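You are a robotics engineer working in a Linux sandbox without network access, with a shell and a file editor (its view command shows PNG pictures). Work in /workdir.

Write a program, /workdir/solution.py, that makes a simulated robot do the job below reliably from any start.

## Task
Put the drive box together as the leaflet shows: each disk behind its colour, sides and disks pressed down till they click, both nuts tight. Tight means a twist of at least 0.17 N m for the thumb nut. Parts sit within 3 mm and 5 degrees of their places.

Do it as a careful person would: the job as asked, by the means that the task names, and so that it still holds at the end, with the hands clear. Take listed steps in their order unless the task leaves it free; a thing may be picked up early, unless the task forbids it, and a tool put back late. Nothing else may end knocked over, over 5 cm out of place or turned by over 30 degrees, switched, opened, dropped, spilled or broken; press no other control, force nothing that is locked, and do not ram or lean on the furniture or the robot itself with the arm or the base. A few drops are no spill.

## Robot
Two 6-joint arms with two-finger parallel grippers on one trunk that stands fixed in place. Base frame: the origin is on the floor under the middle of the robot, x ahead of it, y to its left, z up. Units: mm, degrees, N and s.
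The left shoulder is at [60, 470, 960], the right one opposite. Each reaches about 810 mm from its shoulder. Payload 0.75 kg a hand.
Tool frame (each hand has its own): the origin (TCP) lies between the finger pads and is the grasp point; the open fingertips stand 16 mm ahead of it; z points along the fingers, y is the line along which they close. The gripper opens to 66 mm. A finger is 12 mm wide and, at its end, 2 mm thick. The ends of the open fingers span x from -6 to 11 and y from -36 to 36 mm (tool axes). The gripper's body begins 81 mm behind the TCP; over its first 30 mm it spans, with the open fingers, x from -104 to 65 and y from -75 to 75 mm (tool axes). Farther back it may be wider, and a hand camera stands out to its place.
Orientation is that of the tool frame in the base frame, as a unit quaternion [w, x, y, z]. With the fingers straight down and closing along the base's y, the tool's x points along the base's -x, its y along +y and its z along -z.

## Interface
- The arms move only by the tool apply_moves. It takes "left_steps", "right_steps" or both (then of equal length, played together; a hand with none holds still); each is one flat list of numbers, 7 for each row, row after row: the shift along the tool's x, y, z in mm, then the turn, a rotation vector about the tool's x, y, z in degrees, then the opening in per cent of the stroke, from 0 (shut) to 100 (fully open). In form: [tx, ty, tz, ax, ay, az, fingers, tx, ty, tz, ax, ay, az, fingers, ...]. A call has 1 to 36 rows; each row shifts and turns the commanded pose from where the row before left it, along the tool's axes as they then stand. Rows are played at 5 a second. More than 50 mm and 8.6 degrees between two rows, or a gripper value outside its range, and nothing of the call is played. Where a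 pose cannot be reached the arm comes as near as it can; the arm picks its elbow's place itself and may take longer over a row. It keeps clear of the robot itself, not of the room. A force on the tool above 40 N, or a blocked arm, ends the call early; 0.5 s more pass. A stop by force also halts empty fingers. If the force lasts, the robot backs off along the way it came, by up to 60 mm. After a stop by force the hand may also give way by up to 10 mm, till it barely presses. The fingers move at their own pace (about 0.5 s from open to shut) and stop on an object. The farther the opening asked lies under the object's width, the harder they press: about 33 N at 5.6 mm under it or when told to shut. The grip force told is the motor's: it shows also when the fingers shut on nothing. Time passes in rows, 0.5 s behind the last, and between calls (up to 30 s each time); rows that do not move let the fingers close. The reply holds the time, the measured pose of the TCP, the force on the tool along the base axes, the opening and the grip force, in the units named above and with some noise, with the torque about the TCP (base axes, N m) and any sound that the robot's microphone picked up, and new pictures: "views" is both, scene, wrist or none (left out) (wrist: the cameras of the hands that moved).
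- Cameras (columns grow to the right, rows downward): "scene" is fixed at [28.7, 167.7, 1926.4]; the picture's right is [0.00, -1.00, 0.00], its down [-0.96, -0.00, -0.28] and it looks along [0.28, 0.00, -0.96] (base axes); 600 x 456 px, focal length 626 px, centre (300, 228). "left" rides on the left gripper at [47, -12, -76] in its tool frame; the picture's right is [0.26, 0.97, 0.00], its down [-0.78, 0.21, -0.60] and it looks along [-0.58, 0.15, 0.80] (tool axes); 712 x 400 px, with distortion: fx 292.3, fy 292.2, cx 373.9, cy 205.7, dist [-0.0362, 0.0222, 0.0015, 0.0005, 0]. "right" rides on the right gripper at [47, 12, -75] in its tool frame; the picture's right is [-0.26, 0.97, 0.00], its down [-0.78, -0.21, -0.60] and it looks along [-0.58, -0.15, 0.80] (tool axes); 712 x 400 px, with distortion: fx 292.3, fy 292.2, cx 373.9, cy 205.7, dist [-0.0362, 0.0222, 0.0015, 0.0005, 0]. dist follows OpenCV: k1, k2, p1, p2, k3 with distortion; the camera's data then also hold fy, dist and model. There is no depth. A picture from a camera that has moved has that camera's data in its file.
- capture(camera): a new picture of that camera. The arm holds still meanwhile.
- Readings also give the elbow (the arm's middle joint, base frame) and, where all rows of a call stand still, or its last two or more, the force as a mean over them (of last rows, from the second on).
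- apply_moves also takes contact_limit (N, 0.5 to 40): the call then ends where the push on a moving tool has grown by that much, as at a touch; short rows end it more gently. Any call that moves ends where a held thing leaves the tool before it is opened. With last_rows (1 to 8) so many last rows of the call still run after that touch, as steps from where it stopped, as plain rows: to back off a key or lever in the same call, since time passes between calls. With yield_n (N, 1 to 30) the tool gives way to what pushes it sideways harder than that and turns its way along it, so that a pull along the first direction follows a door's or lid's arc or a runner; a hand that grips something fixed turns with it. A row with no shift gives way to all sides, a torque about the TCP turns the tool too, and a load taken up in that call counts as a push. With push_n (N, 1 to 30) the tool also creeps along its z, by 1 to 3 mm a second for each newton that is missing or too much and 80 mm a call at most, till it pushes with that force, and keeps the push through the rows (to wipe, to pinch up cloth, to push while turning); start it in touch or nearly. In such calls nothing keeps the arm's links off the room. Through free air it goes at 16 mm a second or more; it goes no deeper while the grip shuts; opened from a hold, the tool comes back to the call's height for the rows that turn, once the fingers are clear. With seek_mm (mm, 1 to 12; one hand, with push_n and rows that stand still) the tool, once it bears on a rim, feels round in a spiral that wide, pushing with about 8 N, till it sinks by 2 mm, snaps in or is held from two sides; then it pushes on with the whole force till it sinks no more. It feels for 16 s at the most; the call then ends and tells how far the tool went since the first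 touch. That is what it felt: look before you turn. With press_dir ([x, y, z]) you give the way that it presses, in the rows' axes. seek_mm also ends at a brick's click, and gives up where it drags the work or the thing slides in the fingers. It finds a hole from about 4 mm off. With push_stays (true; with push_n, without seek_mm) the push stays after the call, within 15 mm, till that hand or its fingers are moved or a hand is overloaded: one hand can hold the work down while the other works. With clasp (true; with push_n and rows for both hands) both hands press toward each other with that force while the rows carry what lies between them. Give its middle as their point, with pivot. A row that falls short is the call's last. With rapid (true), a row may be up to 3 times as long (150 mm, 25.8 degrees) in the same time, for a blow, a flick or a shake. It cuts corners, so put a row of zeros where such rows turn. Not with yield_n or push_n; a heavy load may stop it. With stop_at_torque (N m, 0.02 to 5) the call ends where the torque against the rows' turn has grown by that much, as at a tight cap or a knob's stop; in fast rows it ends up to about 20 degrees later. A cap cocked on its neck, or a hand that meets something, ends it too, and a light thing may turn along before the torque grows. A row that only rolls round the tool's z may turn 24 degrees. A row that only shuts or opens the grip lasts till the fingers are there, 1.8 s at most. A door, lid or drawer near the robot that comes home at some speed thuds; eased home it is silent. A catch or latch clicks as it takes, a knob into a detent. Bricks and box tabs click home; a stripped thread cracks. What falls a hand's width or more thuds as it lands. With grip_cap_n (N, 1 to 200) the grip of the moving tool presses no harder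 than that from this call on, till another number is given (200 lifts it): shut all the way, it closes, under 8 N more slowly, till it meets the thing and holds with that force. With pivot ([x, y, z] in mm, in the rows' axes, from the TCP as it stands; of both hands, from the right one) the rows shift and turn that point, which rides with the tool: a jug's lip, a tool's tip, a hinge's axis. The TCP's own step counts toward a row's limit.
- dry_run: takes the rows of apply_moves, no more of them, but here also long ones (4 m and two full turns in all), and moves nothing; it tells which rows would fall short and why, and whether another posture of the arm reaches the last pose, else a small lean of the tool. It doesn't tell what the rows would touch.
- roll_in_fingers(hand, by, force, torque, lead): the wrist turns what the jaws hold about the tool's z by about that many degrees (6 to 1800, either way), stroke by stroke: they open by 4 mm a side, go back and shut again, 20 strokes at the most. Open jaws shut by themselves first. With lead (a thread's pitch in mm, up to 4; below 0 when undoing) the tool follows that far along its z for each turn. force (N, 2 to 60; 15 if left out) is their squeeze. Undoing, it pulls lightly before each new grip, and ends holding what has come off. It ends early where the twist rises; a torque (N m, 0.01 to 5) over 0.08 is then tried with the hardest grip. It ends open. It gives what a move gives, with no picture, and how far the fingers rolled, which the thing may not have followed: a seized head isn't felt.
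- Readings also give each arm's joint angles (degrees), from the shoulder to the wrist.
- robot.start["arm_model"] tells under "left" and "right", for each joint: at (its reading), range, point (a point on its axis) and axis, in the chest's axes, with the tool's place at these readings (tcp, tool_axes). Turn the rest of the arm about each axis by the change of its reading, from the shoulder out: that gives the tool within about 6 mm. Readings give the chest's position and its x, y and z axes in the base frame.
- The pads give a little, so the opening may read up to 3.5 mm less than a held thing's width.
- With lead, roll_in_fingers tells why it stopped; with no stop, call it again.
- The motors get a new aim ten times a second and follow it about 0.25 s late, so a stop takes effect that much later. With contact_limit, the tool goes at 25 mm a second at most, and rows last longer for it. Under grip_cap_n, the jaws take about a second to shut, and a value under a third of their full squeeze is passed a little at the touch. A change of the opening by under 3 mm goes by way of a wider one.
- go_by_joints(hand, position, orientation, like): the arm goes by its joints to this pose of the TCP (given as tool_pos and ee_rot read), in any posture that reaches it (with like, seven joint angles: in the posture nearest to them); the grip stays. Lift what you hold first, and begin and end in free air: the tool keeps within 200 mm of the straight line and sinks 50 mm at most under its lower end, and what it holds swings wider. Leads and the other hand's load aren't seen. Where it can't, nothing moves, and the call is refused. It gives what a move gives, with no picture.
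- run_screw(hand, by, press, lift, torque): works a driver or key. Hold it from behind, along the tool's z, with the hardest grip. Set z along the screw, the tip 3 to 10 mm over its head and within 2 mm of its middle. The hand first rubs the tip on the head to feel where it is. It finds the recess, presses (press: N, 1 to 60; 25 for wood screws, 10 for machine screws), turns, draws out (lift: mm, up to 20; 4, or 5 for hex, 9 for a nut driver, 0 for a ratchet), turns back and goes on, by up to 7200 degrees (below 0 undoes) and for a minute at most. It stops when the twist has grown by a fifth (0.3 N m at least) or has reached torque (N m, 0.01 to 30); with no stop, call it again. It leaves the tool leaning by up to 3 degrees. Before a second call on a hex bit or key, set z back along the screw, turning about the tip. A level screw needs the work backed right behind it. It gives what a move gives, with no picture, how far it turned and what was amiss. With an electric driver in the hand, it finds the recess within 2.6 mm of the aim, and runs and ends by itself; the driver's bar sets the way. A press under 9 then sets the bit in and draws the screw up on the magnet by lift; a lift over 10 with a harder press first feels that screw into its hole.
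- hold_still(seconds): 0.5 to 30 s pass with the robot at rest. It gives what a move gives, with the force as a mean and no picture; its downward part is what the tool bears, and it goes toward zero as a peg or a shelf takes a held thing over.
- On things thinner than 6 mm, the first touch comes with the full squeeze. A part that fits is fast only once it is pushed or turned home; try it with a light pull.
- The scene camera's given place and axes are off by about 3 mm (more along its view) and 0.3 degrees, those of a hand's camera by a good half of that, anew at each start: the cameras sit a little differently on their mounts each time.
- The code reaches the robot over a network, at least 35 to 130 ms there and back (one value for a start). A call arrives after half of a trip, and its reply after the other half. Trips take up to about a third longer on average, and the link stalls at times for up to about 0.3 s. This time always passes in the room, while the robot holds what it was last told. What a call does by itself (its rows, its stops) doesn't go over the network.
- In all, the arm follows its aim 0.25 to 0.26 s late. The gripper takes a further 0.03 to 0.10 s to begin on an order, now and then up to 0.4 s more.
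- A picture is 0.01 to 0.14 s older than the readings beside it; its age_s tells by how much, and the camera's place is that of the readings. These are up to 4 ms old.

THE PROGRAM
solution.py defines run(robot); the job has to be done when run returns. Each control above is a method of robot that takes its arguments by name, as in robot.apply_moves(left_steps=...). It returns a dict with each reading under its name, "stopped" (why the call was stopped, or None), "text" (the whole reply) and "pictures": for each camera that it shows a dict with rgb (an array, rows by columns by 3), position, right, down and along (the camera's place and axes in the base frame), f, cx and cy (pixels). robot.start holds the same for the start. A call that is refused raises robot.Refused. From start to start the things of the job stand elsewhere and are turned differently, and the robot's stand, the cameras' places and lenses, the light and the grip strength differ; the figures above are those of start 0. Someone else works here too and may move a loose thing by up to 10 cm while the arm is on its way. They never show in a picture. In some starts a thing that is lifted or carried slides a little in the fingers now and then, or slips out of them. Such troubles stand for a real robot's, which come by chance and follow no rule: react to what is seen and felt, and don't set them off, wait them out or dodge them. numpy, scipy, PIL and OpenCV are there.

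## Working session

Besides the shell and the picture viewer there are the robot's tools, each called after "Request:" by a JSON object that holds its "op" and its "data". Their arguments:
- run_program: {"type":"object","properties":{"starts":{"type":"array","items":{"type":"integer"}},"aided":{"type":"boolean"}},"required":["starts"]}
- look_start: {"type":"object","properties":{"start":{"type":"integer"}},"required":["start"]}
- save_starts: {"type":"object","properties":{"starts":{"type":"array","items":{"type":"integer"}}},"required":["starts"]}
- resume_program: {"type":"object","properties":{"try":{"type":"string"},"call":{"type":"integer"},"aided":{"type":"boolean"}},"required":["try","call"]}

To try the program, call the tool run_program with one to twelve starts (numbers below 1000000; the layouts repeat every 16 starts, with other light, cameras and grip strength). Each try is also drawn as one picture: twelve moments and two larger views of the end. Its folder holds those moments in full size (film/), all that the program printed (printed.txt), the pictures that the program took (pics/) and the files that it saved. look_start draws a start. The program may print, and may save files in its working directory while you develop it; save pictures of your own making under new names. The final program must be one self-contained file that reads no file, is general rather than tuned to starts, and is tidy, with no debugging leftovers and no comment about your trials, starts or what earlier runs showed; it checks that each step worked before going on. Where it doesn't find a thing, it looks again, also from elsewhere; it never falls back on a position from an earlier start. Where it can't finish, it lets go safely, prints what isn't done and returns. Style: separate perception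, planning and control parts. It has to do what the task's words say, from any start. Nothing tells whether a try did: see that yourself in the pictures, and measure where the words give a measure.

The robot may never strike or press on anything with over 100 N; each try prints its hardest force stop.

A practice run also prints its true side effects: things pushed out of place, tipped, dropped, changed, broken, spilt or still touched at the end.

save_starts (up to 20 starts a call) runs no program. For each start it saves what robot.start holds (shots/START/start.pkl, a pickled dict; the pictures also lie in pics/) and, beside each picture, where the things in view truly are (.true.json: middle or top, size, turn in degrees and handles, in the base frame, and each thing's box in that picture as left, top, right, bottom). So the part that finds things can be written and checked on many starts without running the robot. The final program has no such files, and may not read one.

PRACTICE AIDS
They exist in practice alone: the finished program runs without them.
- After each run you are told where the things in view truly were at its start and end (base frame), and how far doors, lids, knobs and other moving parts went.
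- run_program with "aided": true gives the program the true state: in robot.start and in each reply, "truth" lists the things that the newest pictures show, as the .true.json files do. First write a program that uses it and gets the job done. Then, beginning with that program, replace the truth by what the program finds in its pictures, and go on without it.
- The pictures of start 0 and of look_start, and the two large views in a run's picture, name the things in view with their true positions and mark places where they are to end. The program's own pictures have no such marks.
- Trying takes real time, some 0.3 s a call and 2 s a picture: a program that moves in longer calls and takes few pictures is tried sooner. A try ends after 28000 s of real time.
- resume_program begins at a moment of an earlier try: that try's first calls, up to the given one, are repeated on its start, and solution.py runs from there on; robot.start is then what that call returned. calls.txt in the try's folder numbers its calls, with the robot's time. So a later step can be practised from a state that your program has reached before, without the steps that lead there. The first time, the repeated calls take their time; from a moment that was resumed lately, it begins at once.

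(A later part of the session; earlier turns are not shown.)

Request:
{"op": "run_program", "data": {"starts": [774,775,778,779,780,781,782,783,784,785]}}

```text
start 774: the program ran to its end; ended at 1481 s after 805 calls; force stops 0; side effects: none; picture: runs/056_start774/film.png
truly, at the start (base frame, mm): backplane board middle [300.0, 125.0, 764.0], turned -90.0 degrees; fan cassette middle [380.0, -161.0, 802.0], turned -90.0 degrees; dust filter middle [380.0, -101.0, 802.0], turned -90.0 degrees; controller card middle [380.0, -47.0, 802.0], turned -90.0 degrees; drive box lid middle [419.0, 505.0, 759.0], turned -56.0 degrees; front side panel middle [415.0, 327.0, 807.0], turned 0.0 degrees; rear side panel middle [415.0, 278.0, 807.0], turned 0.0 degrees; red disk drive middle [500.0, -119.0, 805.0], turned -90.0 degrees; yellow disk drive middle [500.0, -35.0, 805.0], turned -90.0 degrees; green disk drive middle [500.0, -161.0, 805.0], turned -90.0 degrees; blue disk drive middle [500.0, -77.0, 805.0], turned -90.0 degrees; thumb nut middle [310.0, -65.0, 760.0], turned -179.0 degrees; thumb nut middle [312.0, -109.0, 760.0], turned -88.0 degrees; drive box base middle [420.0, 125.0, 821.0], turned -90.0 degrees; blue job board middle [405.0, 125.0, 762.0], turned -90.0 degrees
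truly, at the end (base frame, mm): fan cassette middle [419.0, 49.0, 824.0], turned -90.0 degrees; drive box lid middle [420.0, 125.0, 887.0], turned -90.0 degrees; front side panel middle [384.0, 125.0, 821.0], turned -90.0 degrees; rear side panel middle [454.0, 125.0, 821.0], turned -90.0 degrees; thumb nut middle [420.0, 225.0, 887.0], turned 174.0 degrees; thumb nut middle [419.0, 25.0, 887.0], turned -94.0 degrees; blue staff t-shirt middle [627.0, -365.0, 784.0], its own corners (two of the hem, then the upper outer ends) [[533.0, -373.0, 743.0], [637.0, -347.0, 742.0], [546.0, -494.0, 752.0], [558.0, -306.0, 741.0]], the middle of its top edge [737.0, -397.0, 745.0], 12% lying open
left nut, try 1: the left nut is not where it was
The left nut has borne a twist read as 0.29 N m.
The right nut has borne a twist read as 0.30 N m.
The drive box is put together.

start 775: the program ran to its end; ended at 1499 s after 830 calls; force stops 0; side effects: none; picture: runs/056_start775/film.png
truly, at the start (base frame, mm): backplane board middle [350.0, 125.0, 764.0], turned -90.0 degrees; fan cassette middle [430.0, -161.0, 802.0], turned -90.0 degrees; dust filter middle [430.0, -101.0, 802.0], turned -90.0 degrees; controller card middle [430.0, -47.0, 802.0], turned -90.0 degrees; drive box lid middle [440.0, 428.0, 762.0], turned 5.0 degrees; front side panel middle [465.0, 327.0, 807.0], turned 0.0 degrees; rear side panel middle [465.0, 278.0, 807.0], turned 0.0 degrees; red disk drive middle [550.0, -119.0, 805.0], turned -90.0 degrees; yellow disk drive middle [550.0, -35.0, 805.0], turned -90.0 degrees; green disk drive middle [550.0, -161.0, 805.0], turned -90.0 degrees; blue disk drive middle [550.0, -77.0, 805.0], turned -90.0 degrees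; thumb nut middle [352.0, -43.0, 760.0], turned 175.0 degrees; thumb nut middle [340.0, -120.0, 760.0], turned -90.0 degrees; drive box base middle [470.0, 125.0, 821.0], turned -90.0 degrees; blue job board middle [455.0, 125.0, 762.0], turned -90.0 degrees; blue staff t-shirt middle [677.0, -366.0, 784.0], its own corners (two of the hem, then the upper outer ends) [[583.0, -373.0, 743.0], [687.0, -347.0, 742.0], [596.0, -494.0, 752.0], [608.0, -306.0, 741.0]], the middle of its top edge [787.0, -397.0, 745.0], 12% lying open
truly, at the end (base frame, mm): drive box lid middle [467.0, 124.0, 887.0], turned -90.0 degrees; front side panel middle [432.0, 123.0, 821.0], turned -89.0 degrees; thumb nut middle [466.0, 223.0, 887.0], turned 118.0 degrees; thumb nut middle [468.0, 23.0, 887.0], turned -114.0 degrees
The left nut has borne a twist read as 0.31 N m.
The right nut has borne a twist read as 0.28 N m.
The drive box is put together.

start 778: the program ran to its end; ended at 1520 s after 827 calls; force stops 0; side effects: none; picture: runs/056_start778/film.png
truly, at the start (base frame, mm): backplane board middle [350.0, 125.0, 764.0], turned -90.0 degrees; fan cassette middle [430.0, -161.0, 802.0], turned -90.0 degrees; dust filter middle [430.0, -101.0, 802.0], turned -90.0 degrees; controller card middle [430.0, -47.0, 802.0], turned -90.0 degrees; drive box lid middle [482.0, 490.0, 760.0], turned -127.0 degrees; front side panel middle [465.0, 327.0, 807.0], turned 0.0 degrees; rear side panel middle [465.0, 278.0, 807.0], turned 0.0 degrees; red disk drive middle [550.0, -119.0, 805.0], turned -90.0 degrees; yellow disk drive middle [550.0, -35.0, 805.0], turned -90.0 degrees; green disk drive middle [550.0, -161.0, 805.0], turned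 -90.0 degrees; blue disk drive middle [550.0, -77.0, 805.0], turned -90.0 degrees; thumb nut middle [340.0, -50.0, 760.0], turned -90.0 degrees; thumb nut middle [324.0, -134.0, 760.0], turned 146.0 degrees; drive box base middle [470.0, 125.0, 821.0], turned -90.0 degrees; blue job board middle [455.0, 125.0, 762.0], turned -90.0 degrees
truly, at the end (base frame, mm): fan cassette middle [469.0, 48.0, 824.0], turned -90.0 degrees; drive box lid middle [468.0, 124.0, 887.0], turned 90.0 degrees; front side panel middle [434.0, 124.0, 821.0], turned -90.0 degrees; rear side panel middle [504.0, 124.0, 821.0], turned -90.0 degrees; thumb nut middle [469.0, 224.0, 887.0], turned -93.0 degrees; thumb nut middle [468.0, 24.0, 887.0], turned 148.0 degrees
The left nut has borne a twist read as 0.29 N m.
The right nut has borne a twist read as 0.28 N m.
The drive box is put together.

start 779: the program ran to its end; ended at 1558 s after 792 calls; force stops 0; side effects: none; picture: runs/056_start779/film.png
truly, at the start (base frame, mm): backplane board middle [250.0, 125.0, 764.0], turned -90.0 degrees; fan cassette middle [330.0, -161.0, 802.0], turned -90.0 degrees; dust filter middle [330.0, -101.0, 802.0], turned -90.0 degrees; controller card middle [330.0, -47.0, 802.0], turned -90.0 degrees; drive box lid middle [301.0, 470.0, 762.0], turned -9.0 degrees; front side panel middle [365.0, 327.0, 807.0], turned 0.0 degrees; rear side panel middle [365.0, 278.0, 807.0], turned 0.0 degrees; red disk drive middle [450.0, -119.0, 805.0], turned -90.0 degrees; yellow disk drive middle [450.0, -35.0, 805.0], turned -90.0 degrees; green disk drive middle [450.0, -161.0, 805.0], turned -90.0 degrees; blue disk drive middle [450.0, -77.0, 805.0], turned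 -90.0 degrees; thumb nut middle [249.0, -66.0, 760.0], turned 61.0 degrees; thumb nut middle [240.0, -120.0, 760.0], turned -90.0 degrees; drive box base middle [370.0, 125.0, 821.0], turned -90.0 degrees; blue job board middle [355.0, 125.0, 762.0], turned -90.0 degrees; drive box leaflet middle [657.0, 76.0, 873.0], turned -94.0 degrees
truly, at the end (base frame, mm): fan cassette middle [371.0, 48.0, 824.0], turned -90.0 degrees; drive box lid middle [371.0, 125.0, 887.0], turned -90.0 degrees; front side panel middle [335.0, 125.0, 821.0], turned -90.0 degrees; rear side panel middle [405.0, 125.0, 821.0], turned -90.0 degrees; thumb nut middle [370.0, 225.0, 887.0], turned 52.0 degrees; thumb nut middle [370.0, 25.0, 887.0], turned -84.0 degrees; blue staff t-shirt middle [577.0, -366.0, 784.0], its own corners (two of the hem, then the upper outer ends) [[483.0, -373.0, 743.0], [587.0, -347.0, 742.0], [496.0, -494.0, 752.0], [508.0, -306.0, 741.0]], the middle of its top edge [687.0, -397.0, 745.0], 12% lying open
left nut, try 1: the fingers missed the left nut
The left nut has borne a twist read as 0.29 N m.
The right nut has borne a twist read as 0.30 N m.
The drive box is put together.

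start 780: the program ran to its end; ended at 1372 s after 730 calls; force stops 0; side effects: none; picture: runs/056_start780/film.png
truly, at the start (base frame, mm): backplane board middle [300.0, 225.0, 764.0], turned -90.0 degrees; fan cassette middle [380.0, -61.0, 802.0], turned -90.0 degrees; dust filter middle [380.0, -1.0, 802.0], turned -90.0 degrees; controller card middle [380.0, 53.0, 802.0], turned -90.0 degrees; drive box lid middle [440.0, 558.0, 762.0], turned 16.0 degrees; front side panel middle [415.0, 427.0, 807.0], turned 0.0 degrees; rear side panel middle [415.0, 378.0, 807.0], turned 0.0 degrees; red disk drive middle [500.0, -19.0, 805.0], turned -90.0 degrees; yellow disk drive middle [500.0, 65.0, 805.0], turned -90.0 degrees; green disk drive middle [500.0, -61.0, 805.0], turned -90.0 degrees; blue disk drive middle [500.0, 23.0, 805.0], turned -90.0 degrees; thumb nut middle [290.0, 50.0, 760.0], turned -90.0 degrees; thumb nut middle [290.0, -20.0, 760.0], turned -90.0 degrees; drive box base middle [420.0, 225.0, 821.0], turned -90.0 degrees; blue job board middle [405.0, 225.0, 762.0], turned -90.0 degrees; drive box leaflet middle [706.0, 223.0, 873.0], turned -89.0 degrees
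truly, at the end (base frame, mm): drive box lid middle [421.0, 225.0, 887.0], turned -90.0 degrees; front side panel middle [385.0, 225.0, 821.0], turned -90.0 degrees; thumb nut middle [420.0, 125.0, 887.0], turned -103.0 degrees; thumb nut middle [420.0, 325.0, 887.0], turned -90.0 degrees; drive box base middle [420.0, 225.0, 821.0], turned -90.0 degrees; blue job board middle [405.0, 225.0, 762.0], turned -90.0 degrees
The left nut has borne a twist read as 0.31 N m.
The right nut has borne a twist read as 0.28 N m.
The drive box is put together.

start 781: the program ran to its end; ended at 1462 s after 793 calls; force stops 0; side effects: none; picture: runs/056_start781/film.png
truly, at the start (base frame, mm): backplane board middle [350.0, 225.0, 764.0], turned -90.0 degrees; fan cassette middle [430.0, -61.0, 802.0], turned -90.0 degrees; dust filter middle [430.0, -1.0, 802.0], turned -90.0 degrees; controller card middle [430.0, 53.0, 802.0], turned -90.0 degrees; drive box lid middle [455.0, 590.0, 760.0], turned 56.0 degrees; front side panel middle [465.0, 427.0, 807.0], turned 0.0 degrees; rear side panel middle [465.0, 378.0, 807.0], turned 0.0 degrees; red disk drive middle [550.0, -19.0, 805.0], turned -90.0 degrees; yellow disk drive middle [550.0, 65.0, 805.0], turned -90.0 degrees; green disk drive middle [550.0, -61.0, 805.0], turned -90.0 degrees; blue disk drive middle [550.0, 23.0, 805.0], turned -90.0 degrees; thumb nut middle [325.0, 66.0, 760.0], turned 6.0 degrees; thumb nut middle [340.0, -20.0, 760.0], turned -90.0 degrees; drive box base middle [470.0, 225.0, 821.0], turned -90.0 degrees; blue job board middle [455.0, 225.0, 762.0], turned -90.0 degrees; blue staff t-shirt middle [677.0, -265.0, 784.0], its own corners (two of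 the hem, then the upper outer ends) [[583.0, -273.0, 743.0], [687.0, -247.0, 742.0], [596.0, -394.0, 752.0], [608.0, -206.0, 741.0]], the middle of its top edge [787.0, -297.0, 745.0], 12% lying open
truly, at the end (base frame, mm): fan cassette middle [469.0, 149.0, 824.0], turned -90.0 degrees; drive box lid middle [469.0, 225.0, 887.0], turned -90.0 degrees; front side panel middle [435.0, 225.0, 821.0], turned -90.0 degrees; rear side panel middle [505.0, 225.0, 821.0], turned -90.0 degrees; thumb nut middle [470.0, 125.0, 887.0], turned -12.0 degrees; thumb nut middle [470.0, 325.0, 887.0], turned -94.0 degrees; drive box base middle [470.0, 225.0, 821.0], turned -90.0 degrees; blue job board middle [455.0, 225.0, 762.0], turned -90.0 degrees
The left nut has borne a twist read as 0.30 N m.
The right nut has borne a twist read as 0.30 N m.
The drive box is put together.

start 782: the program ran to its end; ended at 1501 s after 853 calls; force stops 0; side effects: none; picture: runs/056_start782/film.png
truly, at the start (base frame, mm): backplane board middle [350.0, 125.0, 764.0], turned -90.0 degrees; fan cassette middle [430.0, -161.0, 802.0], turned -90.0 degrees; dust filter middle [430.0, -101.0, 802.0], turned -90.0 degrees; controller card middle [430.0, -47.0, 802.0], turned -90.0 degrees; drive box lid middle [529.0, 469.0, 762.0], turned 156.0 degrees; front side panel middle [465.0, 327.0, 807.0], turned 0.0 degrees; rear side panel middle [465.0, 278.0, 807.0], turned 0.0 degrees; red disk drive middle [550.0, -119.0, 805.0], turned -90.0 degrees; yellow disk drive middle [550.0, -35.0, 805.0], turned -90.0 degrees; green disk drive middle [550.0, -161.0, 805.0], turned -90.0 degrees; blue disk drive middle [550.0, -77.0, 805.0], turned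 -90.0 degrees; thumb nut middle [340.0, -50.0, 760.0], turned -90.0 degrees; thumb nut middle [340.0, -120.0, 760.0], turned -90.0 degrees; drive box base middle [470.0, 125.0, 821.0], turned -90.0 degrees; blue job board middle [455.0, 125.0, 762.0], turned -90.0 degrees; blue staff t-shirt middle [677.0, -366.0, 784.0], its own corners (two of the hem, then the upper outer ends) [[583.0, -373.0, 743.0], [687.0, -347.0, 742.0], [596.0, -494.0, 752.0], [608.0, -306.0, 741.0]], the middle of its top edge [787.0, -397.0, 745.0], 12% lying open
truly, at the end (base frame, mm): fan cassette middle [470.0, 47.0, 824.0], turned -90.0 degrees; drive box lid middle [469.0, 124.0, 887.0], turned 90.0 degrees; front side panel middle [434.0, 123.0, 821.0], turned -90.0 degrees; rear side panel middle [504.0, 123.0, 821.0], turned -90.0 degrees; thumb nut middle [469.0, 223.0, 887.0], turned -90.0 degrees; thumb nut middle [469.0, 23.0, 887.0], turned -124.0 degrees
The left nut has borne a twist read as 0.29 N m.
The right nut has borne a twist read as 0.28 N m.
The drive box is put together.

start 783: the program ran to its end; ended at 1490 s after 798 calls; force stops 0; side effects: none; picture: runs/056_start783/film.png
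truly, at the start (base frame, mm): backplane board middle [350.0, 125.0, 764.0], turned -90.0 degrees; fan cassette middle [430.0, -161.0, 802.0], turned -90.0 degrees; dust filter middle [430.0, -101.0, 802.0], turned -90.0 degrees; controller card middle [430.0, -47.0, 802.0], turned -90.0 degrees; drive box lid middle [496.0, 500.0, 760.0], turned 73.0 degrees; front side panel middle [465.0, 327.0, 807.0], turned 0.0 degrees; rear side panel middle [465.0, 278.0, 807.0], turned 0.0 degrees; red disk drive middle [550.0, -119.0, 805.0], turned -90.0 degrees; yellow disk drive middle [550.0, -35.0, 805.0], turned -90.0 degrees; green disk drive middle [550.0, -161.0, 805.0], turned -90.0 degrees; blue disk drive middle [550.0, -77.0, 805.0], turned -90.0 degrees; thumb nut middle [340.0, -50.0, 760.0], turned -90.0 degrees; thumb nut middle [322.0, -101.0, 760.0], turned 148.0 degrees; drive box base middle [470.0, 125.0, 821.0], turned -90.0 degrees; blue job board middle [455.0, 125.0, 762.0], turned -90.0 degrees; drive box leaflet middle [766.0, 165.0, 873.0], turned -90.0 degrees
truly, at the end (base frame, mm): fan cassette middle [467.0, 48.0, 824.0], turned -91.0 degrees; drive box lid middle [468.0, 124.0, 887.0], turned -91.0 degrees; front side panel middle [433.0, 124.0, 821.0], turned -91.0 degrees; rear side panel middle [503.0, 123.0, 821.0], turned -91.0 degrees; thumb nut middle [469.0, 224.0, 887.0], turned -96.0 degrees; thumb nut middle [467.0, 24.0, 887.0], turned 118.0 degrees
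The left nut has borne a twist read as 0.31 N m.
The right nut has borne a twist read as 0.29 N m.
The drive box is put together.

start 784: the program ran to its end; ended at 3338 s after 1412 calls; force stops 0; side effects: none; picture: runs/056_start784/film.png
truly, at the start (base frame, mm): backplane board middle [300.0, 225.0, 764.0], turned -90.0 degrees; fan cassette middle [380.0, -61.0, 802.0], turned -90.0 degrees; dust filter middle [380.0, -1.0, 802.0], turned -90.0 degrees; controller card middle [380.0, 53.0, 802.0], turned -90.0 degrees; drive box lid middle [415.0, 505.0, 762.0], turned 0.0 degrees; front side panel middle [415.0, 427.0, 807.0], turned 0.0 degrees; rear side panel middle [415.0, 378.0, 807.0], turned 0.0 degrees; red disk drive middle [500.0, -19.0, 805.0], turned -90.0 degrees; yellow disk drive middle [500.0, 65.0, 805.0], turned -90.0 degrees; green disk drive middle [500.0, -61.0, 805.0], turned -90.0 degrees; blue disk drive middle [500.0, 23.0, 805.0], turned -90.0 degrees; thumb nut middle [310.0, 68.0, 760.0], turned -86.0 degrees; thumb nut middle [290.0, -20.0, 760.0], turned -90.0 degrees; drive box base middle [420.0, 225.0, 821.0], turned -90.0 degrees; blue job board middle [405.0, 225.0, 762.0], turned -90.0 degrees
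truly, at the end (base frame, mm): fan cassette middle [420.0, 149.0, 824.0], turned -90.0 degrees; dust filter middle [420.0, 302.0, 824.0], turned -90.0 degrees; controller card middle [420.0, 172.0, 824.0], turned -90.0 degrees; drive box lid middle [429.0, 476.0, 762.0], turned 0.0 degrees; front side panel middle [385.0, 225.0, 821.0], turned -90.0 degrees; rear side panel middle [455.0, 225.0, 821.0], turned -90.0 degrees; red disk drive middle [420.0, 279.0, 822.0], turned -90.0 degrees; yellow disk drive middle [420.0, 253.0, 822.0], turned -90.0 degrees; green disk drive middle [420.0, 227.0, 822.0], turned -90.0 degrees; blue disk drive middle [420.0, 201.0, 822.0], turned -90.0 degrees; thumb nut middle [310.0, 68.0, 760.0], turned -86.0 degrees; thumb nut middle [290.0, -20.0, 760.0], turned -90.0 degrees; drive box base middle [420.0, 225.0, 821.0], turned -90.0 degrees; blue job board middle [405.0, 225.0, 762.0], turned -90.0 degrees
front panel, try 1: the left arm was stopped: stopped in row 10 (left hand): the held thing left the tool; the commanded pose is now the measured one
lid, try 1: the lid is not where it was
lid, try 2: the lid could not be taken as it lay, and had to be shoved
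lid, try 3: the left arm was stopped: out of reach
lid, try 4: the left arm was stopped: out of reach
lid, try 5: the left arm was stopped: out of reach
lid, try 6: the lid is nowhere to be seen
lid, try 7: the left arm was stopped: out of reach
lid, try 8: the fingers missed the lid
lid, try 9: the fingers missed the lid
lid, try 10: the lid is nowhere to be seen
lid, try 11: the lid is nowhere to be seen
Stopped: the lid could not be put in.
Not done: lid, left nut, right nut

start 785: the program ran to its end; ended at 1405 s after 736 calls; force stops 0; side effects: none; picture: runs/056_start785/film.png
truly, at the start (base frame, mm): backplane board middle [300.0, 125.0, 764.0], turned -90.0 degrees; fan cassette middle [380.0, -161.0, 802.0], turned -90.0 degrees; dust filter middle [380.0, -101.0, 802.0], turned -90.0 degrees; controller card middle [380.0, -47.0, 802.0], turned -90.0 degrees; drive box lid middle [498.0, 421.0, 762.0], turned 14.0 degrees; front side panel middle [415.0, 327.0, 807.0], turned 0.0 degrees; rear side panel middle [415.0, 278.0, 807.0], turned 0.0 degrees; red disk drive middle [500.0, -119.0, 805.0], turned -90.0 degrees; yellow disk drive middle [500.0, -35.0, 805.0], turned -90.0 degrees; green disk drive middle [500.0, -161.0, 805.0], turned -90.0 degrees; blue disk drive middle [500.0, -77.0, 805.0], turned -90.0 degrees; thumb nut middle [290.0, -50.0, 760.0], turned -90.0 degrees; thumb nut middle [290.0, -120.0, 760.0], turned -90.0 degrees; drive box base middle [420.0, 125.0, 821.0], turned -90.0 degrees; blue job board middle [405.0, 125.0, 762.0], turned -90.0 degrees; blue staff t-shirt middle [627.0, -366.0, 784.0], its own corners (two of the hem, then the upper outer ends) [[533.0, -373.0, 743.0], [637.0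, -347.0, 742.0], [546.0, -494.0, 752.0], [558.0, -306.0, 741.0]], the middle of its top edge [737.0, -397.0, 745.0], 12% lying open
truly, at the end (base frame, mm): fan cassette middle [420.0, 50.0, 824.0], turned -90.0 degrees; drive box lid middle [420.0, 124.0, 887.0], turned -90.0 degrees; front side panel middle [385.0, 125.0, 821.0], turned -90.0 degrees; rear side panel middle [455.0, 125.0, 821.0], turned -90.0 degrees; thumb nut middle [419.0, 25.0, 887.0], turned -112.0 degrees; thumb nut middle [420.0, 225.0, 887.0], turned -107.0 degrees; blue staff t-shirt middle [627.0, -366.0, 784.0], its own corners (two of the hem, then the upper outer ends) [[533.0, -373.0, 743.0], [637.0, -347.0, 742.0], [546.0, -494.0, 752.0], [558.0, -306.0, 741.0]], the middle of its top edge [737.0, -397.0, 745.0], 12% lying open
The left nut has borne a twist read as 0.28 N m.
The right nut has borne a twist read as 0.28 N m.
The drive box is put together.
```

```bash
cd /workdir; cmp solution.py dev/final_v14.py && echo same; timeout 60 python3 - <<'EOF'
import glob,cv2,numpy as np,os
def pics(r): return sorted(glob.glob(f'runs/{r}/pics/*.png'),key=lambda f:int(os.path.basename(f).split('_')[0]))
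def tile(f,label):
    im=cv2.resize(cv2.imread(f),(356,200));cv2.putText(im,label,(4,16),0,.5,(0,255,255),1);return im
ims=[]
for r in sorted(os.listdir('runs')):
    if r.startswith('056'):
        P=pics(r);k=[i for i,f in enumerate(P) if 'scene' in f and i>20][0]
        f=[f for f in P[:k] if 'right' in f][-1];ims.append(tile(f,r[-3:]))
ims+=[0*ims[0]]*2
P=pics('056_start784');k=[i for i,f in enumerate(P) if 'scene' in f and i>20][0]
ims+=[tile(f,os.path.basename(f)) for f in P[k:k+8]]
cv2.imwrite('pics/a.png',np.vstack([np.hstack(ims[k:k+4]) for k in range(0,len(ims),4)]))
EOF
```

```text
same
```

View /workdir/pics/a.png

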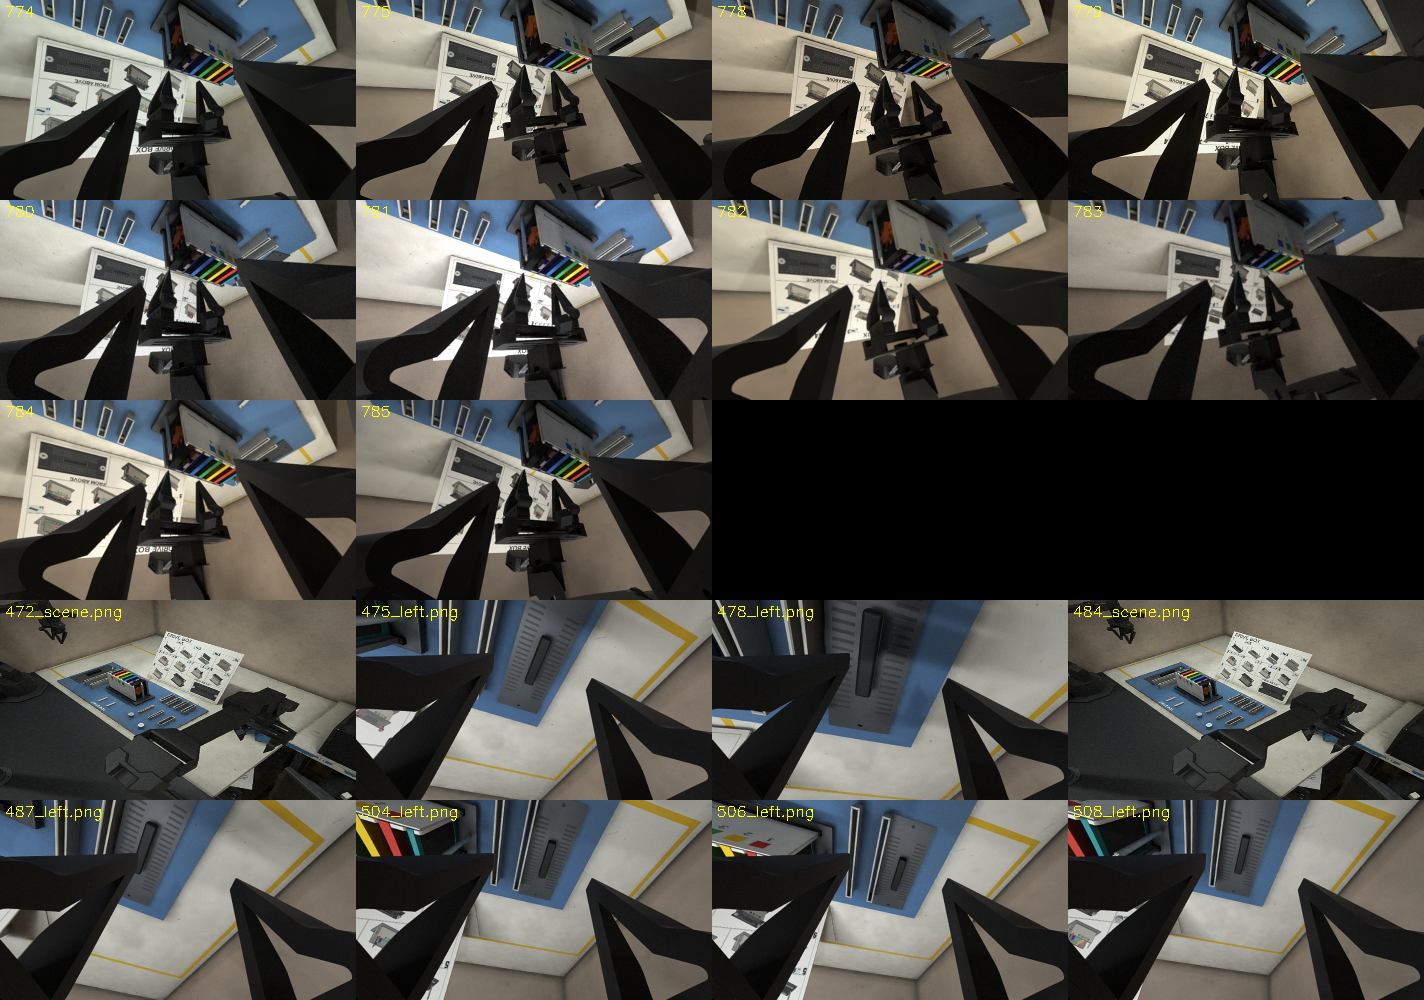

